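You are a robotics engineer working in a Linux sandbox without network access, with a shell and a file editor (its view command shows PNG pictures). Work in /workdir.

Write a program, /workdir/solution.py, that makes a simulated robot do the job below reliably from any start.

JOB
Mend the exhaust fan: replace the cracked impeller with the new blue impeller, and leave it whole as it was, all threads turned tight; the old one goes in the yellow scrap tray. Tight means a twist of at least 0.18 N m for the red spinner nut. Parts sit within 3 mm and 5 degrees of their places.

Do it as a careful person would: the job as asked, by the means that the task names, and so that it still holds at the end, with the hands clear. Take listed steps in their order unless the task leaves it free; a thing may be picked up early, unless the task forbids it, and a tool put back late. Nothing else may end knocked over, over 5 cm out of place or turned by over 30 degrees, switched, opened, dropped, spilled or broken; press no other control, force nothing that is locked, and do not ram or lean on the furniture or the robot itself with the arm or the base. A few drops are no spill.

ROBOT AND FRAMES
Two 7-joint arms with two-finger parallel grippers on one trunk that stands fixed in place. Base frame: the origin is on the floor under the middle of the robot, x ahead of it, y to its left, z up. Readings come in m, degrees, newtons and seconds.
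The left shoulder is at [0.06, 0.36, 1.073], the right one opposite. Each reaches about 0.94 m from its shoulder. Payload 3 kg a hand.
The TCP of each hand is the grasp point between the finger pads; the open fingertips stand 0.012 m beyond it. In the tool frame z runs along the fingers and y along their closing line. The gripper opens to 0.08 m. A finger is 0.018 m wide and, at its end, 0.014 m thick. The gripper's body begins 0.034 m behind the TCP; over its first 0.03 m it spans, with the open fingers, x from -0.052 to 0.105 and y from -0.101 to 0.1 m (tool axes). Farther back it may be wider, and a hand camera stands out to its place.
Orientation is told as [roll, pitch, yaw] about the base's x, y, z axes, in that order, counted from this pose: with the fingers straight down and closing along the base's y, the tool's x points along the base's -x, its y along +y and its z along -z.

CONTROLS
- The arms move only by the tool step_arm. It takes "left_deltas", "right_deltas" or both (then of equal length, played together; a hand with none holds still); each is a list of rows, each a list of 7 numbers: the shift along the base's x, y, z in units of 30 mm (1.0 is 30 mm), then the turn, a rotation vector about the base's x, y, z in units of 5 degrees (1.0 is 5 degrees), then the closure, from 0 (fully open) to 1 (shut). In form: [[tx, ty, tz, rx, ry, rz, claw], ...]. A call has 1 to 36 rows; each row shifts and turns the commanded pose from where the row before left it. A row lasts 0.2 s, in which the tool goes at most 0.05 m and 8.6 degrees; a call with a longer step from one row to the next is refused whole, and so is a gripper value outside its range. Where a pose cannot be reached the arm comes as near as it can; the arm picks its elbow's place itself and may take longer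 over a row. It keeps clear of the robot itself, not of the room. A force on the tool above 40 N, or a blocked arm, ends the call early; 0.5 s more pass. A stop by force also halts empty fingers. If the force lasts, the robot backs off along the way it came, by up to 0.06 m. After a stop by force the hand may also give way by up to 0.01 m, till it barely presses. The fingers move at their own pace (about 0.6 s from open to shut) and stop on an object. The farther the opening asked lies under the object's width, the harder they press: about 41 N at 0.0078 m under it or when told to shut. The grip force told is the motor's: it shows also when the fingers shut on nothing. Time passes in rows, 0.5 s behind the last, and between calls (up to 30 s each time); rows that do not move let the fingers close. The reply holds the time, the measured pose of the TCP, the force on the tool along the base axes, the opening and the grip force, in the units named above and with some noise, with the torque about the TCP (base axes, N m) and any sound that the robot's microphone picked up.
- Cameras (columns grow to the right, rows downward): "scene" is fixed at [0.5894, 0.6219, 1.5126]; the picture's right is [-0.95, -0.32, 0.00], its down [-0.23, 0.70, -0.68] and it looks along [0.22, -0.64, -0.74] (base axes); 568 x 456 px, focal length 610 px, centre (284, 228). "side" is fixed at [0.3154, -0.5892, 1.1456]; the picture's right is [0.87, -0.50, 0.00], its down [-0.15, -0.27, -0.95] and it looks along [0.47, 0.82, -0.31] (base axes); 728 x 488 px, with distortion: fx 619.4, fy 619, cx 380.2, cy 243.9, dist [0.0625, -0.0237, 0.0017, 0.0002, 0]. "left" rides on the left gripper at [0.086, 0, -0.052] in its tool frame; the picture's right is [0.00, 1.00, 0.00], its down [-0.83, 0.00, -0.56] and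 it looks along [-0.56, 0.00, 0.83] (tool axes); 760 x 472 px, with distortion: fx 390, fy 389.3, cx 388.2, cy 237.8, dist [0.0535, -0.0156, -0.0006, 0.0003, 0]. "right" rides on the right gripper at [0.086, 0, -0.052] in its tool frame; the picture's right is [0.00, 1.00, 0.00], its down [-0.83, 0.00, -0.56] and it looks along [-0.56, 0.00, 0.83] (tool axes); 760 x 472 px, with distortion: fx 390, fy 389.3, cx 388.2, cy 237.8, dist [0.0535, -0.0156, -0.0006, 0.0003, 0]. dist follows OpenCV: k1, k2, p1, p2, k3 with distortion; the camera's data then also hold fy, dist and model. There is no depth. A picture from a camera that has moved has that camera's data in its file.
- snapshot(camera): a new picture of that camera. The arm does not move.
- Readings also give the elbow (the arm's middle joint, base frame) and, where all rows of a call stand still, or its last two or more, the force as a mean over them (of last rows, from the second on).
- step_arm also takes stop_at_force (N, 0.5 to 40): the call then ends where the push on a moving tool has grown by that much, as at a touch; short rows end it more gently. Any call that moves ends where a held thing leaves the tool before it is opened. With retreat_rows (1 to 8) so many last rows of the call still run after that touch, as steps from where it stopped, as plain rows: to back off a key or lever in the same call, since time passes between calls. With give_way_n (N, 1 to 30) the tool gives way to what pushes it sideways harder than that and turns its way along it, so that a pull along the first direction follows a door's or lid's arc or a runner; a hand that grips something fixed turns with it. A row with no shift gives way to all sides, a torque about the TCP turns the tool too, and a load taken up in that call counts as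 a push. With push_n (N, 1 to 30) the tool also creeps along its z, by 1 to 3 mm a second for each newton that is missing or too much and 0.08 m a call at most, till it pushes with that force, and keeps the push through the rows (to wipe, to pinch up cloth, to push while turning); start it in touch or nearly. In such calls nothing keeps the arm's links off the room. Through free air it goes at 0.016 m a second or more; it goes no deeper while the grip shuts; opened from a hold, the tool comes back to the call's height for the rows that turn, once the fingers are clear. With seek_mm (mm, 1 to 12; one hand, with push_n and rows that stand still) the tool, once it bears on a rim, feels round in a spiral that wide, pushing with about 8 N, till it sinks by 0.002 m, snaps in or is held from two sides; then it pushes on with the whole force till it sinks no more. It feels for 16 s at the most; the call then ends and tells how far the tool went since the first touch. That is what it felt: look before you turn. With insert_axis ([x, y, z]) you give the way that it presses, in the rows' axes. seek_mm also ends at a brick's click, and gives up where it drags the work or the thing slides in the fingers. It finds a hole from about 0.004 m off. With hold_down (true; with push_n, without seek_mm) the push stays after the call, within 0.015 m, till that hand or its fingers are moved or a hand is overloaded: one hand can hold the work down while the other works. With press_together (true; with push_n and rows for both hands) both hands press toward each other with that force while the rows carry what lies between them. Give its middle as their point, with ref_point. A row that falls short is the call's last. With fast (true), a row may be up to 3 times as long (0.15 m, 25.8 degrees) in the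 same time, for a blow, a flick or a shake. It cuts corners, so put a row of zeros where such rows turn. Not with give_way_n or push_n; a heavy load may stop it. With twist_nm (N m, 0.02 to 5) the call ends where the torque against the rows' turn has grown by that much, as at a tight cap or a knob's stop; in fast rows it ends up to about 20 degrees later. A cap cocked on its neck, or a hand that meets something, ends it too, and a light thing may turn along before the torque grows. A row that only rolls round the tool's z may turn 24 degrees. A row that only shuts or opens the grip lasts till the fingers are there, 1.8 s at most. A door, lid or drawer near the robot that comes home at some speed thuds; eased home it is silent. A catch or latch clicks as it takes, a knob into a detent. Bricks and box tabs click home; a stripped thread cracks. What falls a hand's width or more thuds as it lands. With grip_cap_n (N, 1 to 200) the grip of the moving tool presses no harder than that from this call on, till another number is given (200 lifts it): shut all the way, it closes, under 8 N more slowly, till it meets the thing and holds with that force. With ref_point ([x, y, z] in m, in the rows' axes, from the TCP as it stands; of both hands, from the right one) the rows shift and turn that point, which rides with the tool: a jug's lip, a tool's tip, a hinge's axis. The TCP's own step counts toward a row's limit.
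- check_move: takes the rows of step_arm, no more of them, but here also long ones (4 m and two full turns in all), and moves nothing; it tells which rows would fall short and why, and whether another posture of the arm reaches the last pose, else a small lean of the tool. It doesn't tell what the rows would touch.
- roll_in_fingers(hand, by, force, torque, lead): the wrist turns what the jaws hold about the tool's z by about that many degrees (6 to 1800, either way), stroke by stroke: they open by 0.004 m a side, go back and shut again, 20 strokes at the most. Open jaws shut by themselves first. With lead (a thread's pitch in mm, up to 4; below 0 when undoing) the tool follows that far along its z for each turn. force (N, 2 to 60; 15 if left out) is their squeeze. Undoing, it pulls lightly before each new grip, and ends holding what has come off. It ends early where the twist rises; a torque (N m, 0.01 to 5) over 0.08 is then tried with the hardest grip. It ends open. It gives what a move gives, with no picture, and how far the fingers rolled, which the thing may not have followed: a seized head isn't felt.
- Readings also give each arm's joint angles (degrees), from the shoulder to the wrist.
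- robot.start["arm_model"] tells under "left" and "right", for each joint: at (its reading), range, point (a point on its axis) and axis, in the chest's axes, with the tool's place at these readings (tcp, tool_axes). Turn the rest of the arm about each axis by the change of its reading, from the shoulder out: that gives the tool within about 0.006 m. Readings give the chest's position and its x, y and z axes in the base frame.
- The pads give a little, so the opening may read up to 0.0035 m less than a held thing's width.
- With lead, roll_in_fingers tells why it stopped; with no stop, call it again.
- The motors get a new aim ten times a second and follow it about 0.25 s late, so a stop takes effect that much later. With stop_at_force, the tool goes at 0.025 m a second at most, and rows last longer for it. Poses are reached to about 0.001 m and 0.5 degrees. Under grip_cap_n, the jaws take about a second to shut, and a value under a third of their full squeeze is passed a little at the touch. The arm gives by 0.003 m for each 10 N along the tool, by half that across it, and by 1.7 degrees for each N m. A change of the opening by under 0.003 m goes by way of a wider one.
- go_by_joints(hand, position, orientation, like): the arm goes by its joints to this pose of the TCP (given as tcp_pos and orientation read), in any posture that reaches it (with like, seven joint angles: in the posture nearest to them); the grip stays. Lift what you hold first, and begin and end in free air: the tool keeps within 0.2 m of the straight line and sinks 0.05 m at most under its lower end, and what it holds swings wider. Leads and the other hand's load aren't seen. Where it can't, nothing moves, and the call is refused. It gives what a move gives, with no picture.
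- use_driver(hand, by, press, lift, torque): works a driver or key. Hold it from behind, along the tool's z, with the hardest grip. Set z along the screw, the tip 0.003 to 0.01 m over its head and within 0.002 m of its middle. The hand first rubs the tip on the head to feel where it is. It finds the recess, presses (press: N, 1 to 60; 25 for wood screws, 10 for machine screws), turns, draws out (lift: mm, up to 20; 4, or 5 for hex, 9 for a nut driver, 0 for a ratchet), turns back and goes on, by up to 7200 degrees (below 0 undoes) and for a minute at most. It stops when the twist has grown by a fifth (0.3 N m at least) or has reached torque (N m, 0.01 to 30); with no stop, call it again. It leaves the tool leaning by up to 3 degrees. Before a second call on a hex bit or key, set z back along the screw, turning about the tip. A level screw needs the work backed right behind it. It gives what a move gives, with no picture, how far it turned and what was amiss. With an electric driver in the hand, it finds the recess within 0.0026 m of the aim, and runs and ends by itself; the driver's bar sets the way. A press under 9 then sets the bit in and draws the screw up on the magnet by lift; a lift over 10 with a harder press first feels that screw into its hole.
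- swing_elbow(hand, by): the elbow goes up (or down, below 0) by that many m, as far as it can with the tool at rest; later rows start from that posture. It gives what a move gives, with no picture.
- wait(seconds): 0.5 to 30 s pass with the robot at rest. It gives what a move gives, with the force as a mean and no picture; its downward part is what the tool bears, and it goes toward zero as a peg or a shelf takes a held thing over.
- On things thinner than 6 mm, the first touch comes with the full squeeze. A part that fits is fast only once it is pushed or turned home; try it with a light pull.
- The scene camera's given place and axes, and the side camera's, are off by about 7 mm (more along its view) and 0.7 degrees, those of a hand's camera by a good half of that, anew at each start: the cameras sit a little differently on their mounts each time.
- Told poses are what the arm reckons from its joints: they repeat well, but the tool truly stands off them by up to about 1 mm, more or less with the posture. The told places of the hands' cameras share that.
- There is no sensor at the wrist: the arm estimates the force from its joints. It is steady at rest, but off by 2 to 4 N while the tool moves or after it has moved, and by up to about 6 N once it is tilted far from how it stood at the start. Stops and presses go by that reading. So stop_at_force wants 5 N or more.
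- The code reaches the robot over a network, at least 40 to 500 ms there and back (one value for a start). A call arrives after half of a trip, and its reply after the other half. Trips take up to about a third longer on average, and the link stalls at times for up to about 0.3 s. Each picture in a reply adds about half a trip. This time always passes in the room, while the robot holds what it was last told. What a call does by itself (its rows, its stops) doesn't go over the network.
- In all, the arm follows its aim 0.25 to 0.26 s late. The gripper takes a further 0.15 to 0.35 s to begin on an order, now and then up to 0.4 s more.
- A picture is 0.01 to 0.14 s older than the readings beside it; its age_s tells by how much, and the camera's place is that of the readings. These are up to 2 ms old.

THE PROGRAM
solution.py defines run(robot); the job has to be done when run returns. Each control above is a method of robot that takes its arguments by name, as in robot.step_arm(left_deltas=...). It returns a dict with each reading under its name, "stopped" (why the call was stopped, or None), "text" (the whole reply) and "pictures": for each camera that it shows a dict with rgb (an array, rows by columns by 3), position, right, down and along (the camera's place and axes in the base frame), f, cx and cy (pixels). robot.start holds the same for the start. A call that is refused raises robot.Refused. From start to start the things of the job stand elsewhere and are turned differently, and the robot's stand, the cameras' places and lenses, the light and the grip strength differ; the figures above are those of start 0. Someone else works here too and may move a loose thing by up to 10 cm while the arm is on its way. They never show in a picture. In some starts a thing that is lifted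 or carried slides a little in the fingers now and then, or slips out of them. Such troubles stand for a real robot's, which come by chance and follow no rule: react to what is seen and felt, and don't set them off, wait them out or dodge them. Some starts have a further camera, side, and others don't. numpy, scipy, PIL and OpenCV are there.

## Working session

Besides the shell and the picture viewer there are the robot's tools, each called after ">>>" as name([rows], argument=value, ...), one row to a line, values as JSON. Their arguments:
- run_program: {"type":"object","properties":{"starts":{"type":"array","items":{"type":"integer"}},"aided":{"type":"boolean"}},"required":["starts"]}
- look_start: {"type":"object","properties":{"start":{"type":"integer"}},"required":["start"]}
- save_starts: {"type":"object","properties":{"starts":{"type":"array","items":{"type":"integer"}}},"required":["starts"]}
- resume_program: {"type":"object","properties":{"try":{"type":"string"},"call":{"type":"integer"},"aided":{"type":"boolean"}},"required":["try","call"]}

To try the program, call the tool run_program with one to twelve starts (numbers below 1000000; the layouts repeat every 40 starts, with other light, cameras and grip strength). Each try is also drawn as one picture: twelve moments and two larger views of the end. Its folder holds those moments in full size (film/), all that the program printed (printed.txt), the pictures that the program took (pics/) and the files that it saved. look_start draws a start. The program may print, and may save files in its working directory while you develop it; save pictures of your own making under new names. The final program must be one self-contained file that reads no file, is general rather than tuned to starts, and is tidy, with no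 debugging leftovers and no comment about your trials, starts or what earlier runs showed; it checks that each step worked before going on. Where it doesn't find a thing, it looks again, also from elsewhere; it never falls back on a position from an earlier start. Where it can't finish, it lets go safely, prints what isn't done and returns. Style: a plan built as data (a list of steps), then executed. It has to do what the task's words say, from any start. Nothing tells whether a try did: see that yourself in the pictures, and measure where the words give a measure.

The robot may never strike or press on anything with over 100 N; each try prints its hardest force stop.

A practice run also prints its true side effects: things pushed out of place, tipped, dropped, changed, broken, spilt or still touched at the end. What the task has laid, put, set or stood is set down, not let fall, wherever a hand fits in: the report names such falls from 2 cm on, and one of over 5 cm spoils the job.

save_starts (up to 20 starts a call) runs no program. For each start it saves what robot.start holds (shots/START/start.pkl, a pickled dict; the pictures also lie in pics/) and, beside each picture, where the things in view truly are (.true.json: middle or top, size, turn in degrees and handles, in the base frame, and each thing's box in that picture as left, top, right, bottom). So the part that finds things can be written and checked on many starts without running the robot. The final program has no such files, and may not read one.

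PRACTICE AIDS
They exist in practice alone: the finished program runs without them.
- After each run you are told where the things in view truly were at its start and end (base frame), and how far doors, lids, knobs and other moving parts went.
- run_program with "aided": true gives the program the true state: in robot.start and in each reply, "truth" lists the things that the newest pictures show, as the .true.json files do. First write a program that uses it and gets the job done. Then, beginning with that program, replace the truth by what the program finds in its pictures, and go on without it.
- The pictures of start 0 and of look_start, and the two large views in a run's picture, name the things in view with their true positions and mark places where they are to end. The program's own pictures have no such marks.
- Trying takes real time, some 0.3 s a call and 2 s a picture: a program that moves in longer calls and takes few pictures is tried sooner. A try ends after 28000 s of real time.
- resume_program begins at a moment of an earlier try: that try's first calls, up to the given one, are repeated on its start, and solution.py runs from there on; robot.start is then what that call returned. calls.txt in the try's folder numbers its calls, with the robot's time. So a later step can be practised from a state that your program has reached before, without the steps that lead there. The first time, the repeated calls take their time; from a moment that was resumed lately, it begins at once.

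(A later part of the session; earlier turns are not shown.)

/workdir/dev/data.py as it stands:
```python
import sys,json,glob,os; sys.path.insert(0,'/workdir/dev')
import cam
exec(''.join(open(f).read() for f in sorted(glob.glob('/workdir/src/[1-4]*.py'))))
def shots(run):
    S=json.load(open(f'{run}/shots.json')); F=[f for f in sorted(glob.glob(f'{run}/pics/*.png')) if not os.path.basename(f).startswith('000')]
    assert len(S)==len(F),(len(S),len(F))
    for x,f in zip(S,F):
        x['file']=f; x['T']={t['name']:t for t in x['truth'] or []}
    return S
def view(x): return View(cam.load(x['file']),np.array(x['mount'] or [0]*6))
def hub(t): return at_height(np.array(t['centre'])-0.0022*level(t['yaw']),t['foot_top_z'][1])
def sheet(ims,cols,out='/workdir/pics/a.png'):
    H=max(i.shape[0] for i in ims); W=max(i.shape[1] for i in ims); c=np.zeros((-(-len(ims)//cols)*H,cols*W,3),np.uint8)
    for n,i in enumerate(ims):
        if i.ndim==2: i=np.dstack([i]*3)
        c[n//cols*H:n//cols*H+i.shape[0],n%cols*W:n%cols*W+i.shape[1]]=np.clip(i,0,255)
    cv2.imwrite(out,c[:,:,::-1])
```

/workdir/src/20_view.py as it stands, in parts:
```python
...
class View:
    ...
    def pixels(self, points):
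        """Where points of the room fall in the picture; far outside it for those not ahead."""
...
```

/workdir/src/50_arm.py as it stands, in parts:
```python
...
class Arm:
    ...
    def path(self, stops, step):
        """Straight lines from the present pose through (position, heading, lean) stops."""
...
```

>>> run_program(starts=[21,22,26,28,30,31,33,39], aided=true)

```text
start 21: the program ran to its end; ended at 545 s after 168 calls; force stops 0; side effects: none; picture: runs/026_start21/film.png
truly, at the start (base frame, m): new blue impeller middle [0.662, 0.203, 0.756], turned -103.0 degrees; red spinner nut middle [0.685, 0.01, 0.815], turned -90.0 degrees; white grille middle [0.685, 0.01, 0.822], turned -90.0 degrees; cracked impeller middle [0.685, 0.008, 0.79], turned -90.0 degrees; scrap top [0.695, -0.165, 0.744], turned -90.0 degrees; kitchen scale tare button middle [0.724, 0.415, 0.899], slid to -0.0 (shut 0.0, open 0.002); white outlet module middle [0.64, -0.33, 0.754], turned -90.0 degrees; kitchen scale middle [0.81, 0.47, 0.889], turned -90.0 degrees; white switch module middle [0.64, -0.399, 0.756], turned -90.0 degrees; yellow scrap tray middle [0.695, -0.165, 0.752], turned -90.0 degrees; speed knob middle [0.75, -0.305, 0.749], turned -90.0 degrees; black fuse module middle [0.64, -0.456, 0.758], turned -90.0 degrees; white switch module middle [0.64, -0.513, 0.756], turned -90.0 degrees
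truly, at the end (base frame, m): new blue impeller middle [0.662, 0.203, 0.756], turned -103.0 degrees; red spinner nut middle [0.633, 0.062, 0.816], turned 103.0 degrees; white grille middle [0.729, 0.662, 0.902], turned -90.0 degrees; cracked impeller middle [0.673, -0.012, 0.796], turned -59.0 degrees; scrap top [0.695, -0.165, 0.744], turned -90.0 degrees; kitchen scale tare button middle [0.724, 0.415, 0.899], slid to -0.0 (shut 0.0, open 0.002); white switch module middle [0.64, -0.399, 0.756], turned -90.0 degrees; white outlet module middle [0.64, -0.33, 0.754], turned -90.0 degrees; black fuse module middle [0.64, -0.456, 0.758], turned -90.0 degrees; white switch module middle [0.64, -0.513, 0.756], turned -90.0 degrees; kitchen scale middle [0.81, 0.47, 0.889], turned -90.0 degrees; grey regulator module middle [0.64, -0.582, 0.759], turned -90.0 degrees; speed knob middle [0.75, -0.305, 0.749], turned -90.0 degrees
truly, parts that move: kitchen scale tare button slides from 0 (shut) to 2 (open) mm: -0 at the start, -0 to -0 on the way, -0 at the end; red test button slides from 0 (shut) to 4 (open) mm: -0 at the start, -0 to -0 on the way, -0 at the end; right test bench drawer slides from 0 (shut) to 385 (open) mm: 0 at the start, 0 to 0 on the way, 0 at the end; tester power switch slides from 0 (shut) to 18 (open) mm: 0 at the start, 0 to 0 on the way, 0 at the end; tester needle turns from 0 (shut) to 95 (open) degrees: 0 at the start, 0 to 0 on the way, 0 at the end
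Could not put the cracked impeller in the scrap tray: the cracked impeller slipped out of the fingers.
Could not put the cracked impeller in the scrap tray: the fingers met something over the cracked impeller.
Could not put the cracked impeller in the scrap tray: the fingers met something over the cracked impeller.
Could not put the cracked impeller in the scrap tray: the fingers met something over the cracked impeller.
Could not put the cracked impeller in the scrap tray: the fingers met something over the cracked impeller.
Not done: put the cracked impeller in the scrap tray; fit the new impeller; screw the nut on and tighten it; put the grille on; clear the hands

start 22: the program ran to its end; ended at 571 s after 183 calls; force stops 0; side effects: none; picture: runs/026_start22/film.png
truly, at the start (base frame, m): new blue impeller middle [0.661, 0.019, 0.756], turned 31.0 degrees; red spinner nut middle [0.685, -0.14, 0.815], turned -90.0 degrees; white grille middle [0.685, -0.14, 0.822], turned -90.0 degrees; cracked impeller middle [0.685, -0.142, 0.79], turned -90.0 degrees; scrap top [0.695, -0.315, 0.744], turned -90.0 degrees; white outlet module middle [0.64, -0.48, 0.754], turned -90.0 degrees; yellow scrap tray middle [0.695, -0.315, 0.752], turned -90.0 degrees; white switch module middle [0.64, -0.549, 0.756], turned -90.0 degrees; speed knob middle [0.75, -0.455, 0.749], turned -90.0 degrees; black fuse module middle [0.64, -0.606, 0.758], turned -90.0 degrees
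truly, at the end (base frame, m): new blue impeller middle [0.661, 0.019, 0.756], turned 31.0 degrees; red spinner nut middle [0.619, -0.2, 0.816], turned 107.0 degrees; white grille middle [0.735, 0.507, 0.902], turned -90.0 degrees; cracked impeller middle [0.685, -0.16, 0.804], turned 35.0 degrees; scrap top [0.695, -0.315, 0.744], turned -90.0 degrees; kitchen scale tare button middle [0.724, 0.265, 0.899], slid to -0.0 (shut 0.0, open 0.002); white outlet module middle [0.64, -0.48, 0.754], turned -90.0 degrees; kitchen scale middle [0.81, 0.32, 0.889], turned -90.0 degrees; yellow scrap tray middle [0.695, -0.315, 0.752], turned -90.0 degrees; white switch module middle [0.64, -0.549, 0.756], turned -90.0 degrees; black fuse module middle [0.64, -0.606, 0.758], turned -90.0 degrees
truly, parts that move: kitchen scale tare button slides from 0 (shut) to 2 (open) mm: -0 at the start, -0 to -0 on the way, -0 at the end; right test bench drawer slides from 0 (shut) to 385 (open) mm: 0 at the start, 0 to 0 on the way, 0 at the end; red test button slides from 0 (shut) to 4 (open) mm: -0 at the start, -0 to -0 on the way, -0 at the end; tester power switch slides from 0 (shut) to 18 (open) mm: 0 at the start, 0 to 0 on the way, 0 at the end; tester needle turns from 0 (shut) to 95 (open) degrees: 0 at the start, 0 to 0 on the way, 0 at the end
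Could not put the cracked impeller in the scrap tray: the cracked impeller slipped out of the fingers.
Could not put the cracked impeller in the scrap tray: the cracked impeller is no longer where it was seen.
Could not put the cracked impeller in the scrap tray: the cracked impeller is no longer where it was seen.
Could not put the cracked impeller in the scrap tray: the cracked impeller is no longer where it was seen.
Could not put the cracked impeller in the scrap tray: the cracked impeller is no longer where it was seen.
Not done: put the cracked impeller in the scrap tray; fit the new impeller; screw the nut on and tighten it; put the grille on; clear the hands

start 26: the program ran to its end; ended at 715 s after 262 calls; force stops 0; side effects: none; picture: runs/026_start26/film.png
truly, at the start (base frame, m): new blue impeller middle [0.65, 0.121, 0.756], turned -11.0 degrees; red spinner nut middle [0.735, -0.04, 0.815], turned -90.0 degrees; white grille middle [0.735, -0.04, 0.822], turned -90.0 degrees; cracked impeller middle [0.735, -0.042, 0.79], turned -90.0 degrees; scrap top [0.745, -0.215, 0.744], turned -90.0 degrees; kitchen scale tare button middle [0.774, 0.365, 0.899], slid to -0.0 (shut 0.0, open 0.002); white outlet module middle [0.69, -0.38, 0.754], turned -90.0 degrees
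truly, at the end (base frame, m): new blue impeller middle [0.736, -0.042, 0.79], turned -63.0 degrees; red spinner nut middle [0.735, -0.04, 0.815], turned 89.0 degrees; white grille middle [0.735, -0.04, 0.822], turned -90.0 degrees; cracked impeller middle [0.74, -0.216, 0.76], turned -123.0 degrees; scrap top [0.745, -0.215, 0.744], turned -90.0 degrees; kitchen scale tare button middle [0.774, 0.365, 0.899], slid to -0.0 (shut 0.0, open 0.002); white outlet module middle [0.69, -0.38, 0.754], turned -90.0 degrees; white switch module middle [0.69, -0.449, 0.756], turned -90.0 degrees; black fuse module middle [0.69, -0.506, 0.758], turned -90.0 degrees; white switch module middle [0.69, -0.563, 0.756], turned -90.0 degrees
truly, parts that move: kitchen scale tare button slides from 0 (shut) to 2 (open) mm: -0 at the start, -0 to -0 on the way, -0 at the end; right test bench drawer slides from 0 (shut) to 385 (open) mm: 0 at the start, 0 to 0 on the way, 0 at the end; tester power switch slides from 0 (shut) to 18 (open) mm: 0 at the start, 0 to 0 on the way, 0 at the end; red test button slides from 0 (shut) to 4 (open) mm: -0 at the start, -0 to -0 on the way, -0 at the end; tester needle turns from 0 (shut) to 95 (open) degrees: 0 at the start, 0 to 0 on the way, 0 at the end; heat knob turns from 0 (shut) to 270 (open) degrees: 0 at the start, 0 to 0 on the way, 0 at the end
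Could not put the cracked impeller in the scrap tray: the cracked impeller slipped out of the fingers.
Could not fit the new impeller: the fingers did not close on the new impeller (gap 0.000 m).
Could not fit the new impeller: the new impeller slipped out of the fingers.
The nut held against a twist of 0.21 N m.
The fan is mended.

start 28: the program ran to its end; ended at 570 s after 180 calls; force stops 0; side effects: none; picture: runs/026_start28/film.png
truly, at the start (base frame, m): new blue impeller middle [0.649, 0.025, 0.756], turned 111.0 degrees; red spinner nut middle [0.685, -0.14, 0.815], turned -90.0 degrees; white grille middle [0.685, -0.14, 0.822], turned -90.0 degrees; cracked impeller middle [0.685, -0.142, 0.79], turned -90.0 degrees; scrap top [0.695, -0.315, 0.744], turned -90.0 degrees; kitchen scale tare button middle [0.724, 0.265, 0.899], slid to -0.0 (shut 0.0, open 0.002); kitchen scale middle [0.81, 0.32, 0.889], turned -90.0 degrees; white outlet module middle [0.64, -0.48, 0.754], turned -90.0 degrees; white switch module middle [0.64, -0.549, 0.756], turned -90.0 degrees; yellow scrap tray middle [0.695, -0.315, 0.752], turned -90.0 degrees; black fuse module middle [0.64, -0.606, 0.758], turned -90.0 degrees; green mug middle [1.032, 0.274, 0.945], turned -160.0 degrees; speed knob middle [0.75, -0.455, 0.749], turned -90.0 degrees
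truly, at the end (base frame, m): new blue impeller middle [0.649, 0.025, 0.756], turned 111.0 degrees; red spinner nut middle [0.629, -0.194, 0.815], turned 98.0 degrees; white grille middle [0.734, 0.512, 0.902], turned -90.0 degrees; cracked impeller middle [0.688, -0.16, 0.805], turned 49.0 degrees; scrap top [0.695, -0.315, 0.744], turned -90.0 degrees; kitchen scale tare button middle [0.724, 0.265, 0.899], slid to -0.0 (shut 0.0, open 0.002); white outlet module middle [0.64, -0.48, 0.754], turned -90.0 degrees; kitchen scale middle [0.81, 0.32, 0.889], turned -90.0 degrees; yellow scrap tray middle [0.695, -0.315, 0.752], turned -90.0 degrees; white switch module middle [0.64, -0.549, 0.756], turned -90.0 degrees; black fuse module middle [0.64, -0.606, 0.758], turned -90.0 degrees
truly, parts that move: kitchen scale tare button slides from 0 (shut) to 2 (open) mm: -0 at the start, -0 to -0 on the way, -0 at the end; right test bench drawer slides from 0 (shut) to 385 (open) mm: 0 at the start, 0 to 0 on the way, 0 at the end; red test button slides from 0 (shut) to 4 (open) mm: -0 at the start, -0 to -0 on the way, -0 at the end; tester power switch slides from 0 (shut) to 18 (open) mm: 0 at the start, 0 to 0 on the way, 0 at the end; tester needle turns from 0 (shut) to 95 (open) degrees: 0 at the start, 0 to 0 on the way, 0 at the end; heat knob turns from 0 (shut) to 270 (open) degrees: 0 at the start, 0 to 0 on the way, 0 at the end
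Could not put the cracked impeller in the scrap tray: the cracked impeller slipped out of the fingers.
Could not put the cracked impeller in the scrap tray: the cracked impeller is no longer where it was seen.
Could not put the cracked impeller in the scrap tray: the cracked impeller is no longer where it was seen.
Could not put the cracked impeller in the scrap tray: the cracked impeller is no longer where it was seen.
Could not put the cracked impeller in the scrap tray: the cracked impeller is no longer where it was seen.
Not done: put the cracked impeller in the scrap tray; fit the new impeller; screw the nut on and tighten it; put the grille on; clear the hands

start 30: the program ran to its end; ended at 721 s after 268 calls; force stops 0; side effects: none; picture: runs/026_start30/film.png
truly, at the start (base frame, m): new blue impeller middle [0.701, 0.146, 0.756], turned -33.0 degrees; red spinner nut middle [0.685, -0.04, 0.815], turned -90.0 degrees; white grille middle [0.685, -0.04, 0.822], turned -90.0 degrees; cracked impeller middle [0.685, -0.042, 0.79], turned -90.0 degrees; scrap top [0.695, -0.215, 0.744], turned -90.0 degrees; white outlet module middle [0.64, -0.38, 0.754], turned -90.0 degrees; kitchen scale tare button middle [0.724, 0.365, 0.899], slid to -0.0 (shut 0.0, open 0.002); white switch module middle [0.64, -0.449, 0.756], turned -90.0 degrees; yellow scrap tray middle [0.695, -0.215, 0.752], turned -90.0 degrees; speed knob middle [0.75, -0.355, 0.749], turned -90.0 degrees; black fuse module middle [0.64, -0.506, 0.758], turned -90.0 degrees; white switch module middle [0.64, -0.563, 0.756], turned -90.0 degrees; kitchen scale middle [0.81, 0.42, 0.889], turned -90.0 degrees
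truly, at the end (base frame, m): new blue impeller middle [0.683, -0.041, 0.79], turned -164.0 degrees; red spinner nut middle [0.685, -0.04, 0.815], turned 84.0 degrees; white grille middle [0.685, -0.04, 0.822], turned -90.0 degrees; cracked impeller middle [0.693, -0.215, 0.76], turned -127.0 degrees; scrap top [0.695, -0.215, 0.744], turned -90.0 degrees; kitchen scale tare button middle [0.724, 0.365, 0.899], slid to -0.0 (shut 0.0, open 0.002); white outlet module middle [0.64, -0.38, 0.754], turned -90.0 degrees; white switch module middle [0.64, -0.449, 0.756], turned -90.0 degrees; black fuse module middle [0.64, -0.506, 0.758], turned -90.0 degrees; kitchen scale middle [0.81, 0.42, 0.889], turned -90.0 degrees; white switch module middle [0.64, -0.563, 0.756], turned -90.0 degrees; yellow scrap tray middle [0.695, -0.215, 0.752], turned -90.0 degrees; speed knob middle [0.75, -0.355, 0.749], turned -90.0 degrees
truly, parts that move: kitchen scale tare button slides from 0 (shut) to 2 (open) mm: -0 at the start, -0 to -0 on the way, -0 at the end; red test button slides from 0 (shut) to 4 (open) mm: -0 at the start, -0 to -0 on the way, -0 at the end; right test bench drawer slides from 0 (shut) to 385 (open) mm: 0 at the start, 0 to 0 on the way, 0 at the end; tester power switch slides from 0 (shut) to 18 (open) mm: 0 at the start, 0 to 0 on the way, 0 at the end; tester needle turns from 0 (shut) to 95 (open) degrees: 0 at the start, 0 to 0 on the way, 0 at the end
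Could not put the cracked impeller in the scrap tray: the cracked impeller slipped out of the fingers.
Could not put the cracked impeller in the scrap tray: the right arm was stopped: stopped in row 9 (right hand): the force on the tool changed by as much as was asked; the commanded pose now lies on the row's line, as far along as the tool got.
Could not fit the new impeller: the new impeller slipped out of the fingers.
The nut held against a twist of 0.21 N m.
The fan is mended.

start 31: the program ran to its end; ended at 326 s after 144 calls; force stops 0; side effects: none; picture: runs/026_start31/film.png
truly, at the start (base frame, m): new blue impeller middle [0.685, 0.175, 0.756], turned 95.0 degrees; red spinner nut middle [0.735, 0.01, 0.815], turned -90.0 degrees; white grille middle [0.735, 0.01, 0.822], turned -90.0 degrees; cracked impeller middle [0.735, 0.008, 0.79], turned -90.0 degrees; scrap top [0.745, -0.165, 0.744], turned -90.0 degrees; white outlet module middle [0.69, -0.33, 0.754], turned -90.0 degrees; white switch module middle [0.69, -0.399, 0.756], turned -90.0 degrees; kitchen scale tare button middle [0.774, 0.415, 0.899], slid to -0.0 (shut 0.0, open 0.002); black fuse module middle [0.69, -0.456, 0.758], turned -90.0 degrees; speed knob middle [0.8, -0.305, 0.749], turned -90.0 degrees; yellow scrap tray middle [0.745, -0.165, 0.752], turned -90.0 degrees; white switch module middle [0.69, -0.513, 0.756], turned -90.0 degrees; grey regulator module middle [0.69, -0.582, 0.759], turned -90.0 degrees; kitchen scale middle [0.86, 0.47, 0.889], turned -90.0 degrees
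truly, at the end (base frame, m): new blue impeller middle [0.685, 0.175, 0.756], turned 95.0 degrees; red spinner nut middle [0.683, 0.062, 0.816], turned 101.0 degrees; white grille middle [0.783, 0.658, 0.902], turned -90.0 degrees; cracked impeller middle [0.747, -0.161, 0.76], turned 114.0 degrees; scrap top [0.745, -0.165, 0.744], turned -90.0 degrees; kitchen scale tare button middle [0.774, 0.415, 0.899], slid to -0.0 (shut 0.0, open 0.002); white switch module middle [0.69, -0.399, 0.756], turned -90.0 degrees; white outlet module middle [0.69, -0.33, 0.754], turned -90.0 degrees; black fuse module middle [0.69, -0.456, 0.758], turned -90.0 degrees; white switch module middle [0.69, -0.513, 0.756], turned -90.0 degrees
truly, parts that move: kitchen scale tare button slides from 0 (shut) to 2 (open) mm: -0 at the start, -0 to -0 on the way, -0 at the end; right test bench drawer slides from 0 (shut) to 385 (open) mm: 0 at the start, 0 to 0 on the way, 0 at the end; red test button slides from 0 (shut) to 4 (open) mm: -0 at the start, -0 to -0 on the way, -0 at the end; tester power switch slides from 0 (shut) to 18 (open) mm: 0 at the start, 0 to 0 on the way, 0 at the end; tester needle turns from 0 (shut) to 95 (open) degrees: 0 at the start, 0 to 0 on the way, 0 at the end
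Could not put the cracked impeller in the scrap tray: the cracked impeller slipped out of the fingers.
Could not put the cracked impeller in the scrap tray: the cracked impeller slipped out of the fingers.
Could not put the cracked impeller in the scrap tray: the fingers met something over the cracked impeller.
Could not put the cracked impeller in the scrap tray: the fingers met something over the cracked impeller.
Could not put the cracked impeller in the scrap tray: the fingers met something over the cracked impeller.
Not done: put the cracked impeller in the scrap tray; fit the new impeller; screw the nut on and tighten it; put the grille on; clear the hands

start 33: the program ran to its end; ended at 770 s after 250 calls; force stops 0; side effects: none; picture: runs/026_start33/film.png
truly, at the start (base frame, m): new blue impeller middle [0.628, 0.227, 0.756], turned 28.0 degrees; red spinner nut middle [0.685, 0.06, 0.815], turned -90.0 degrees; white grille middle [0.685, 0.06, 0.822], turned -90.0 degrees; cracked impeller middle [0.685, 0.058, 0.79], turned -90.0 degrees; scrap top [0.695, -0.115, 0.744], turned -90.0 degrees; kitchen scale tare button middle [0.724, 0.465, 0.899], slid to -0.0 (shut 0.0, open 0.002); yellow scrap tray middle [0.695, -0.115, 0.752], turned -90.0 degrees; white outlet module middle [0.64, -0.28, 0.754], turned -90.0 degrees; white switch module middle [0.64, -0.349, 0.756], turned -90.0 degrees; speed knob middle [0.75, -0.255, 0.749], turned -90.0 degrees
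truly, at the end (base frame, m): new blue impeller middle [0.684, 0.062, 0.79], turned 104.0 degrees; red spinner nut middle [0.685, 0.06, 0.815], turned 103.0 degrees; white grille middle [0.685, 0.06, 0.822], turned -90.0 degrees; cracked impeller middle [0.692, -0.111, 0.76], turned -133.0 degrees; scrap top [0.695, -0.115, 0.744], turned -90.0 degrees; kitchen scale tare button middle [0.724, 0.465, 0.899], slid to -0.0 (shut 0.0, open 0.002); white switch module middle [0.64, -0.349, 0.756], turned -90.0 degrees; black fuse module middle [0.64, -0.406, 0.758], turned -90.0 degrees; white outlet module middle [0.64, -0.28, 0.754], turned -90.0 degrees; white switch module middle [0.64, -0.463, 0.756], turned -90.0 degrees; grey regulator module middle [0.64, -0.532, 0.759], turned -90.0 degrees; kitchen scale middle [0.81, 0.52, 0.889], turned -90.0 degrees
truly, parts that move: kitchen scale tare button slides from 0 (shut) to 2 (open) mm: -0 at the start, -0 to -0 on the way, -0 at the end; right test bench drawer slides from 0 (shut) to 385 (open) mm: 0 at the start, 0 to 0 on the way, 0 at the end; red test button slides from 0 (shut) to 4 (open) mm: -0 at the start, -0 to -0 on the way, -0 at the end; tester power switch slides from 0 (shut) to 18 (open) mm: 0 at the start, 0 to 0 on the way, 0 at the end; tester needle turns from 0 (shut) to 95 (open) degrees: 0 at the start, 0 to 0 on the way, 0 at the end; heat knob turns from 0 (shut) to 270 (open) degrees: 0 at the start, 0 to 0 on the way, 0 at the end
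Could not put the cracked impeller in the scrap tray: the cracked impeller slipped out of the fingers.
Could not fit the new impeller: the new impeller slipped out of the fingers.
The nut held against a twist of 0.21 N m.
The fan is mended.

start 39: the program ran to its end; ended at 804 s after 293 calls; force stops 0; side effects: none; picture: runs/026_start39/film.png
truly, at the start (base frame, m): new blue impeller middle [0.71, 0.068, 0.756], turned -54.0 degrees; red spinner nut middle [0.735, -0.09, 0.815], turned -90.0 degrees; white grille middle [0.735, -0.09, 0.822], turned -90.0 degrees; cracked impeller middle [0.735, -0.092, 0.79], turned -90.0 degrees; scrap top [0.745, -0.265, 0.744], turned -90.0 degrees; kitchen scale tare button middle [0.774, 0.315, 0.899], slid to -0.0 (shut 0.0, open 0.002); kitchen scale middle [0.86, 0.37, 0.889], turned -90.0 degrees; white outlet module middle [0.69, -0.43, 0.754], turned -90.0 degrees; yellow scrap tray middle [0.745, -0.265, 0.752], turned -90.0 degrees; white switch module middle [0.69, -0.499, 0.756], turned -90.0 degrees; black fuse module middle [0.69, -0.556, 0.758], turned -90.0 degrees; speed knob middle [0.8, -0.405, 0.749], turned -90.0 degrees
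truly, at the end (base frame, m): new blue impeller middle [0.733, -0.091, 0.79], turned -152.0 degrees; red spinner nut middle [0.735, -0.09, 0.815], turned 99.0 degrees; white grille middle [0.735, -0.09, 0.822], turned -90.0 degrees; cracked impeller middle [0.742, -0.263, 0.76], turned -128.0 degrees; scrap top [0.745, -0.265, 0.744], turned -90.0 degrees; kitchen scale tare button middle [0.774, 0.315, 0.899], slid to -0.0 (shut 0.0, open 0.002); white outlet module middle [0.69, -0.43, 0.754], turned -90.0 degrees; white switch module middle [0.69, -0.499, 0.756], turned -90.0 degrees; black fuse module middle [0.69, -0.556, 0.758], turned -90.0 degrees; kitchen scale middle [0.86, 0.37, 0.889], turned -90.0 degrees
truly, parts that move: kitchen scale tare button slides from 0 (shut) to 2 (open) mm: -0 at the start, -0 to -0 on the way, -0 at the end; right test bench drawer slides from 0 (shut) to 385 (open) mm: 0 at the start, 0 to 0 on the way, 0 at the end; red test button slides from 0 (shut) to 4 (open) mm: -0 at the start, -0 to -0 on the way, -0 at the end; tester power switch slides from 0 (shut) to 18 (open) mm: 0 at the start, 0 to 0 on the way, 0 at the end; tester needle turns from 0 (shut) to 95 (open) degrees: 0 at the start, 0 to 0 on the way, 0 at the end; heat knob turns from 0 (shut) to 270 (open) degrees: 0 at the start, 0 to 0 on the way, 0 at the end
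Could not put the cracked impeller in the scrap tray: the cracked impeller slipped out of the fingers.
Could not put the cracked impeller in the scrap tray: the right arm was stopped: stopped in row 10 (right hand): the force on the tool changed by as much as was asked; the commanded pose now lies on the row's line, as far along as the tool got.
Could not fit the new impeller: the new impeller slipped out of the fingers.
Could not fit the new impeller: the new impeller slipped out of the fingers.
The nut held against a twist of 0.21 N m.
The fan is mended.
```

```bash
cd /workdir; for s in 21 22 28 31; do echo "#### $s"; sed -n '/put the cracked/,$p' runs/026_start$s/log.txt | grep -v "scrap tray \[" | sed 's/true \[[^]]*0.88\] -90 0 //' | cut -c1-200 | head -22; done
```

```text
#### 21
== put the cracked impeller in the scrap tray 204.0000
carry cracked impeller right 0 [-9.,57.] 0.0320
DROP old 6 [-0.0004,-0.0062,0.0433]
!! the cracked impeller slipped out of the fingers [0.4497,0.3599,1.073] [0.6841,0.0039,0.8754] []
    true [0.633,0.062,0.806] 103 0 true [0.6719,-0.0101,0.731] -59 64 true [0.6625,0.2051,0.74] -103 0 true [0.695,-0.165,0.74] -90 0
== put the cracked impeller in the scrap tray 233.5000
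found cracked impeller [0.6607,-0.0302,0.7858] 0.0000 0.0000 true [0.6719,-0.0101,0.731] -59 64
leaning 0.7534 [0.6645,-0.0225,0.8053] [-0.4279,-0.7702,0.473]
aslant 61.7738 true [0.6719,-0.0101,0.731] -59 64
carry cracked impeller right 21.7738 [61.,-38.] 0.0370
!! the fingers met something over the cracked impeller [0.4493,0.3599,1.0723] [0.6629,-0.0272,0.8208] [' 8 (right hand): the force on the tool changed by as much as was asked; the commanded pose']
    true [0.633,0.062,0.806] 103 0 true [0.6719,-0.0101,0.731] -59 64 true [0.6625,0.2051,0.74] -103 0 true [0.695,-0.165,0.74] -90 0
== put the cracked impeller in the scrap tray 319.8000
found cracked impeller [0.674,-0.0178,0.7578] 0.0000 0.0000 true [0.6719,-0.0101,0.731] -59 64
leaning 0.6503 [0.6645,-0.0224,0.8068] [-0.3754,-0.7798,0.501]
aslant 59.9333 true [0.6719,-0.0101,0.731] -59 64
carry cracked impeller right 27.9333 [64.,-40.] 0.0369
!! the fingers met something over the cracked impeller [0.4492,0.3599,1.0724] [0.6628,-0.0268,0.8211] [' 9 (right hand): the force on the tool changed by as much as was asked; the commanded pose']
    true [0.633,0.062,0.806] 103 0 true [0.6719,-0.0101,0.731] -59 64 true [0.6625,0.2051,0.74] -103 0 true [0.695,-0.165,0.74] -90 0
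== put the cracked impeller in the scrap tray 392.8000
found cracked impeller [0.6766,-0.0168,0.7498] 0.0000 0.0000 true [0.6719,-0.0101,0.731] -59 64
leaning 0.6422 [0.6645,-0.0226,0.8061] [-0.3754,-0.7798,0.501]
#### 22
== put the cracked impeller in the scrap tray 203.6000
carry cracked impeller right 0 [19.,64.] 0.0320
DROP old 12 [0.0001,-0.0144,0.0429]
!! the cracked impeller slipped out of the fingers [0.4502,0.3593,1.0726] [0.6849,-0.1541,0.8754] []
    true [0.619,-0.2,0.806] 107 0 true [0.6832,-0.1613,0.75] 35 97 true [0.6591,0.0179,0.74] 31 0 true [0.695,-0.315,0.74] -90 0
== put the cracked impeller in the scrap tray 229.1000
found cracked impeller [0.6883,-0.1672,0.7634] 0.0000 0.0000 true [0.6832,-0.1613,0.75] 35 97
leaning 0.3959 [0.6857,-0.1741,0.8197] [0.474,-0.7325,0.4887]
aslant None true [0.6832,-0.1613,0.75] 35 97
carry cracked impeller right 0 [27.,64.] 0.0320
again None true [0.6832,-0.1613,0.75] 35 97
!! the cracked impeller is no longer where it was seen [0.4501,0.3594,1.0725] [0.6871,-0.1678,0.8656] []
    true [0.619,-0.2,0.806] 107 0 true [0.6832,-0.1613,0.75] 35 97 true [0.6591,0.0179,0.74] 31 0 true [0.695,-0.315,0.74] -90 0
== put the cracked impeller in the scrap tray 315.1000
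found cracked impeller [0.6886,-0.1662,0.7624] 0.0000 0.0000 true [0.6832,-0.1613,0.75] 35 97
leaning 0.3998 [0.6857,-0.173,0.8172] [0.4658,-0.7622,0.4496]
aslant None true [0.6832,-0.1613,0.75] 35 97
carry cracked impeller right 0 [17.,64.] 0.0320
again None true [0.6832,-0.1613,0.75] 35 97
!! the cracked impeller is no longer where it was seen [0.4501,0.3594,1.0724] [0.6884,-0.1663,0.864] []
    true [0.619,-0.2,0.806] 107 0 true [0.6832,-0.1613,0.75] 35 97 true [0.6591,0.0179,0.74] 31 0 true [0.695,-0.315,0.74] -90 0
== put the cracked impeller in the scrap tray 401.0000
#### 28
== put the cracked impeller in the scrap tray 202.3000
carry cracked impeller right 0 [19.,64.] 0.0320
DROP old 42 [0.002,-0.044,0.0436]
!! the cracked impeller slipped out of the fingers [0.4504,0.3603,1.073] [0.6875,-0.1843,0.8763] []
    true [0.629,-0.194,0.806] 98 0 true [0.6866,-0.1617,0.751] 49 96 true [0.6498,0.0229,0.74] 111 0 true [0.695,-0.315,0.74] -90 0
== put the cracked impeller in the scrap tray 226.5000
found cracked impeller [0.6933,-0.179,0.7771] 0.0000 0.0000 true [0.6866,-0.1617,0.751] 49 96
leaning 0.4125 [0.6902,-0.1682,0.8091] [0.5005,-0.5161,0.6951]
aslant None true [0.6866,-0.1617,0.751] 49 96
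carry cracked impeller right 0 [16.,64.] 0.0320
again None true [0.6866,-0.1617,0.751] 49 96
!! the cracked impeller is no longer where it was seen [0.4505,0.3604,1.073] [0.6932,-0.1793,0.8786] []
    true [0.629,-0.194,0.806] 98 0 true [0.6866,-0.1617,0.751] 49 96 true [0.6498,0.0229,0.74] 111 0 true [0.695,-0.315,0.74] -90 0
== put the cracked impeller in the scrap tray 311.7000
found cracked impeller [0.6925,-0.1845,0.7821] 0.0000 0.0000 true [0.6866,-0.1617,0.751] 49 96
leaning 0.3915 [0.6833,-0.1638,0.8496] [-0.1735,-0.0694,0.9824]
aslant None true [0.6866,-0.1617,0.751] 49 96
carry cracked impeller right 0 [16.,64.] 0.0320
again None true [0.6866,-0.1617,0.751] 49 96
!! the cracked impeller is no longer where it was seen [0.4504,0.3604,1.0731] [0.6921,-0.1833,0.8843] []
    true [0.629,-0.194,0.806] 98 0 true [0.6866,-0.1617,0.751] 49 96 true [0.6498,0.0229,0.74] 111 0 true [0.695,-0.315,0.74] -90 0
== put the cracked impeller in the scrap tray 396.6000
#### 31
== put the cracked impeller in the scrap tray 204.2000
carry cracked impeller right 0 [-11.,56.] 0.0320
DROP old 55 [0.0025,-0.0552,0.0432]
!! the cracked impeller slipped out of the fingers [0.4491,0.3597,1.0723] [0.7372,-0.0446,0.875] []
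    true [0.683,0.062,0.806] 101 0 true [0.745,-0.0421,0.806] -62 0 true [0.6852,0.1728,0.74] 95 0 true [0.745,-0.165,0.74] -90 0
== put the cracked impeller in the scrap tray 232.3000
found cracked impeller [0.7442,-0.0441,0.8067] 0.0000 0.0000 true [0.745,-0.0421,0.806] -62 0
carry cracked impeller right 0 [25.,56.] 0.0320
again [0.7438,-0.0433,0.8067] true [0.745,-0.0421,0.806] -62 0
!! the cracked impeller slipped out of the fingers [0.4491,0.3581,1.0728] [0.7427,-0.1449,0.8751] [' 8 (right hand): the held thing left the tool']
    true [0.683,0.062,0.806] 101 0 true [0.7548,-0.1691,0.744] 110 180 true [0.6852,0.1728,0.74] 95 0 true [0.744,-0.165,0.74] -90 0
== put the cracked impeller in the scrap tray 256.0000
found cracked impeller [0.7547,-0.1706,0.7437] 0.0000 0.0000 true [0.7548,-0.1691,0.744] 110 180
carry cracked impeller right 0 [55.,56.] 0.0320
again [0.7545,-0.171,0.7437] true [0.7548,-0.1691,0.744] 110 180
!! the fingers met something over the cracked impeller [0.449,0.3594,1.0722] [0.7549,-0.1711,0.7866] [' 9 (right hand): the force on the tool changed by as much as was asked; the commanded pose']
    true [0.683,0.062,0.806] 101 0 true [0.7558,-0.1691,0.742] 110 178 true [0.6852,0.1728,0.74] 95 0 true [0.745,-0.165,0.74] -90 0
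== put the cracked impeller in the scrap tray 276.0000
found cracked impeller [0.7534,-0.1687,0.7437] 0.0000 0.0000 true [0.7528,-0.1671,0.744] 111 180
carry cracked impeller right 0 [55.,56.] 0.0320
again [0.7527,-0.1691,0.7437] true [0.7528,-0.1671,0.744] 111 180
!! the fingers met something over the cracked impeller [0.449,0.3593,1.0723] [0.7529,-0.168,0.7867] [' 9 (right hand): the force on the tool changed by as much as was asked; the commanded pose']
```

```bash
cd /workdir; for s in 26 30 33 39; do echo "#### $s"; sed -n '/put the cracked/,/screw the nut on/p' runs/026_start$s/log.txt | grep -v "scrap tray \[\|^    true\|^==\|^tray" | cut -c1-150 | head -40; done
```

```text
#### 26
carry cracked impeller right 0 [25.,62.] 0.0320
DROP old 20 [0.001,-0.0205,0.0436]
!! the cracked impeller slipped out of the fingers [0.4504,0.3607,1.0727] [0.7357,-0.0598,0.8765] []
found cracked impeller [0.7494,-0.0569,0.7801] 0.0000 0.0000 true [0.7436,-0.0608,0.772] -79 34
leaning 0.6925 [0.7418,-0.052,0.8243] [-0.0653,0.5873,0.8067]
aslant 36.2215 true [0.7436,-0.0608,0.772] -79 34
carry cracked impeller right -20.2215 [96.,52.] 0.0360
set down cracked impeller [-0.0002,0.0004,-0.0002]
found new impeller [0.6472,0.1204,0.7401] 0.0000 0.0000 true [0.6478,0.1214,0.74] -11 0
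carry new impeller right 0 [69.,25.] 0.0320
again [0.6455,0.1222,0.7401] true [0.6478,0.1214,0.74] -11 0
!! the fingers did not close on the new impeller (gap 0.000 m) [0.4504,0.3596,1.0729] [0.6454,0.1219,0.7717] []
found new impeller [0.7449,0.1148,0.7401] 0.0000 0.0000 true [0.7448,0.1155,0.74] -12 0
carry new impeller left 0 [-70.,9.] 0.0320
again [0.7449,0.1144,0.7401] true [0.7448,0.1155,0.74] -12 0
DROP new 6 [0.0005,0.0056,0.0436]
!! the new impeller slipped out of the fingers [0.7351,-0.0342,0.8761] [0.4509,-0.3593,1.0733] []
found new impeller [0.6948,-0.0562,0.8211] 0.0000 0.0000 true [0.7381,-0.026,0.793] 65 18
leaning 0.7165 [0.7362,-0.0206,0.8435] [-0.0512,0.3582,0.9322]
aslant 21.2132 true [0.7381,-0.026,0.793] 65 18
carry new impeller left 13.2132 [-82.,79.] 0.0351
set down new impeller [0.0007,-0.0012,0.0017]
found new impeller [0.7039,0.1083,0.7401] 0.0000 0.0000 true [0.7045,0.1096,0.74] -133 0
carry new impeller left 0 [-61.,9.] 0.0320
again [0.7043,0.1087,0.7401] true [0.7045,0.1096,0.74] -133 0
seek [-0.0003,0.0008,-0.0002] ['the left : [-0.0007, 0.0008, 0.0]', ' 3 (left hand): it sank and bears again, or is held from two sides']
fitted [0.7343,-0.0402,0.7741] true [0.735,-0.0401,0.774] -62 0
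#### 30
carry cracked impeller right 0 [27.,63.] 0.0320
DROP old 30 [0.0017,-0.0312,0.0433]
!! the cracked impeller slipped out of the fingers [0.4495,0.3601,1.0726] [0.6863,-0.0712,0.8756] []
leaning 0.4542 [0.7177,-0.0779,0.8164] [0.2148,0.4956,0.8416]
aslant None true [0.6833,-0.0669,0.762] -72 66
carry cracked impeller right 0 [27.,63.] 0.0320
!! the right arm was stopped: stopped in row 9 (right hand): the force on the tool changed by as much as was asked; the commanded pose now lies on the
leaning 0.6171 [0.6818,-0.0561,0.8215] [-0.1166,0.8451,0.5218]
aslant 58.5491 true [0.6829,-0.0681,0.759] -59 58
carry cracked impeller right -26.5491 [98.,40.] 0.0369
set down cracked impeller [0.0003,0.,-0.]
found new impeller [0.6991,0.1488,0.7398] 0.0000 0.0000 true [0.6992,0.1472,0.74] -33 0
carry new impeller left 0 [62.,7.] 0.0320
again [0.6984,0.1486,0.7398] true [0.6992,0.1472,0.74] -33 0
DROP new 20 [0.0017,0.0188,0.0433]
!! the new impeller slipped out of the fingers [0.686,-0.0219,0.8755] [0.4503,-0.3598,1.0724] []
found new impeller [0.6802,0.0159,0.8068] 0.0000 0.0000 true [0.6799,0.0172,0.806] -88 0
carry new impeller left 0 [-29.,-63.] 0.0320
again [0.6802,0.0185,0.8068] true [0.6799,0.0172,0.806] -88 0
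set down new impeller [0.0013,0.0002,0.0007]
found new impeller [0.6558,0.1094,0.7398] 0.0000 0.0000 true [0.6552,0.1089,0.74] -122 0
carry new impeller right 0 [68.,27.] 0.0320
again [0.6554,0.1077,0.7398] true [0.6552,0.1089,0.74] -122 0
seek [-0.0002,-0.0005,-0.0011] ['the right : [-0.0003, -0.0008, 0.0]', ' 3 (right hand): it sank and bears again, or is held from two sides']
fitted [0.6857,-0.041,0.7738] true [0.6851,-0.0404,0.774] -164 0
#### 33
carry cracked impeller right 0 [-6.,61.] 0.0320
DROP old 16 [0.0014,-0.0169,0.0436]
!! the cracked impeller slipped out of the fingers [0.4492,0.36,1.073] [0.6861,0.043,0.8759] []
found cracked impeller [0.6707,0.0554,0.8321] 0.0000 0.0000 true [0.6946,0.0372,0.771] -80 37
leaning 0.7703 [0.6937,0.0457,0.8254] [-0.1624,0.5847,0.7948]
aslant 37.3631 true [0.6946,0.0372,0.771] -80 37
carry cracked impeller right -13.3631 [106.,51.] 0.0366
set down cracked impeller [0.0007,-0.0001,0.0015]
found new impeller [0.6262,0.2251,0.7401] 0.0000 0.0000 true [0.6261,0.226,0.74] 28 0
carry new impeller left 0 [-53.,-26.] 0.0320
again [0.6259,0.2251,0.7401] true [0.6261,0.226,0.74] 28 0
DROP new 25 [-0.0078,0.022,0.0436]
!! the new impeller slipped out of the fingers [0.6778,0.082,0.8753] [0.4501,-0.3598,1.0724] []
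found new impeller [0.6579,0.0624,0.8241] 0.0000 0.0000 true [0.6722,0.0808,0.763] 34 37
leaning 0.7852 [0.6738,0.071,0.8246] [0.0662,-0.5295,0.8457]
aslant 32.2490 true [0.6722,0.0808,0.763] 34 37
carry new impeller left -16.2490 [-83.,-54.] 0.0360
set down new impeller [0.0006,-0.0003,0.0029]
found new impeller [0.6543,0.208,0.7401] 0.0000 0.0000 true [0.6541,0.21,0.74] 65 0
carry new impeller left 0 [-64.,-26.] 0.0320
again [0.6539,0.2087,0.7401] true [0.6541,0.21,0.74] 65 0
seek [-0.0002,-0.0003,0.0005] ['the left : [-0.0008, 0.0002, 0.0]', ' 3 (left hand): it sank and bears again, or is held from two sides']
fitted [0.6848,0.0595,0.7741] true [0.6845,0.0599,0.774] 104 0
#### 39
carry cracked impeller right 0 [22.,58.] 0.0320
DROP old 30 [0.0018,-0.0306,0.043]
!! the cracked impeller slipped out of the fingers [0.4493,0.3598,1.0729] [0.7374,-0.1208,0.8754] []
leaning 0.4342 [0.7319,-0.1026,0.8212] [-0.2271,-0.7568,0.6129]
aslant None true [0.7315,-0.1158,0.762] -78 66
carry cracked impeller right 0 [22.,58.] 0.0320
!! the right arm was stopped: stopped in row 10 (right hand): the force on the tool changed by as much as was asked; the commanded pose now lies on th
leaning 0.6550 [0.7304,-0.1049,0.8208] [-0.0438,0.8476,0.5288]
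aslant 58.0775 true [0.7311,-0.118,0.76] -65 60
carry cracked impeller right -26.0775 [93.,40.] 0.0369
set down cracked impeller [0.0006,-0.,0.0034]
found new impeller [0.7094,0.0699,0.7395] 0.0000 0.0000 true [0.7087,0.0698,0.74] -54 0
carry new impeller right 0 [64.,22.] 0.0320
again [0.7091,0.0699,0.7395] true [0.7087,0.0698,0.74] -54 0
DROP new 35 [-0.0053,0.034,0.043]
!! the new impeller slipped out of the fingers [0.4504,0.3596,1.0728] [0.729,-0.0557,0.8751] []
found new impeller [0.7236,-0.0815,0.7995] 0.0000 0.0000 true [0.7218,-0.069,0.759] -112 37
leaning 0.6221 [0.7246,-0.0783,0.8242] [0.1945,-0.5834,0.7886]
aslant 37.9473 true [0.7218,-0.069,0.759] -112 37
carry new impeller right 21.9473 [108.,113.] 0.0360
!! the new impeller slipped out of the fingers [0.4505,0.3595,1.0726] [0.7051,0.0595,0.7981] ['heard: thud', ' 10 (right hand): the held thing left th
found new impeller [0.7023,0.1263,0.7395] 0.0000 0.0000 true [0.7023,0.1258,0.74] -127 0
carry new impeller right 8 [47.,22.] 0.0331
again [0.7023,0.126,0.7395] true [0.7023,0.1258,0.74] -127 0
seek [0.0008,0.0008,0.0001] ['the right : [0.0005, 0.0005, 0.0]', ' 3 (right hand): it sank and bears again, or is held from two sides']
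fitted [0.7364,-0.0898,0.7735] true [0.7349,-0.09,0.774] -152 0
```

```bash
cd /workdir; python - <<'E'
import sys; sys.path.insert(0,'dev')
from data import *
ims=[]
for s in (21,22,28,30):
    S=shots(f'runs/026_start{s}')
    idx=[i for i,x in enumerate(S) if 'cracked' in x['step'] and x['camera']!='scene' and abs(x['tcp'][2]-0.9625)<0.004][:4]
    print(s,idx)
    for i in idx:
        v=view(S[i]); t=S[i]['T']['cracked impeller']; c=v.pixels(np.array(t['centre'])).astype(int)
        im=np.pad(v.rgb,((150,150),(150,150),(0,0)))[c[1]+30:c[1]+270,c[0]+30:c[0]+270]
        ims.append(cv2.resize(im,None,fx=1.4,fy=1.4))
sheet(ims,4)
E
grep -h -B2 "slipped" runs/02[0-4]_start*/log.txt | cut -c1-170
```

```text
21 [17, 18, 19, 20]
22 [19, 20, 21, 22]
28 [19, 20, 21, 22]
30 [21, 22, 23, 24]
carry grille left 16 [0.,0.,0.] 0.0475
seat [0.0011,-0.0003,-0.] -0.1049 0.2188
!! the grille slipped out of the fingers [0.7898,0.036,0.9758] [0.4501,-0.3587,1.073] [' 8 (left hand): the held thing left the tool']
--
carry grille left 16 [-0.,0.,0.] 0.0475
again [0.7964,-0.0409,0.8024] true [0.795,-0.04,0.8] -90 2
!! the grille slipped out of the fingers [0.8244,0.6133,0.9497] [0.4505,-0.3598,1.0728] [' 28 (left hand): the held thing left the tool']
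--
carry new impeller left -44 [-147.,-190.] 0.0349
again [0.8942,0.1487,0.74] true [0.8933,0.1492,0.74] -99 0
!! the new impeller slipped out of the fingers [0.7552,0.1102,0.7946] [0.4493,-0.3598,1.0725] [' 15 (left hand): the held thing left the tool']
--
carry grille left 0 [-0.,-0.,0.] 0.0455
again [0.7295,0.6144,0.8793] true [0.729,0.615,0.88] -90 0
!! the grille slipped out of the fingers [0.7092,0.3038,0.9705] [0.4501,-0.3617,1.0724] [' 14 (left hand): the held thing left the tool']
```

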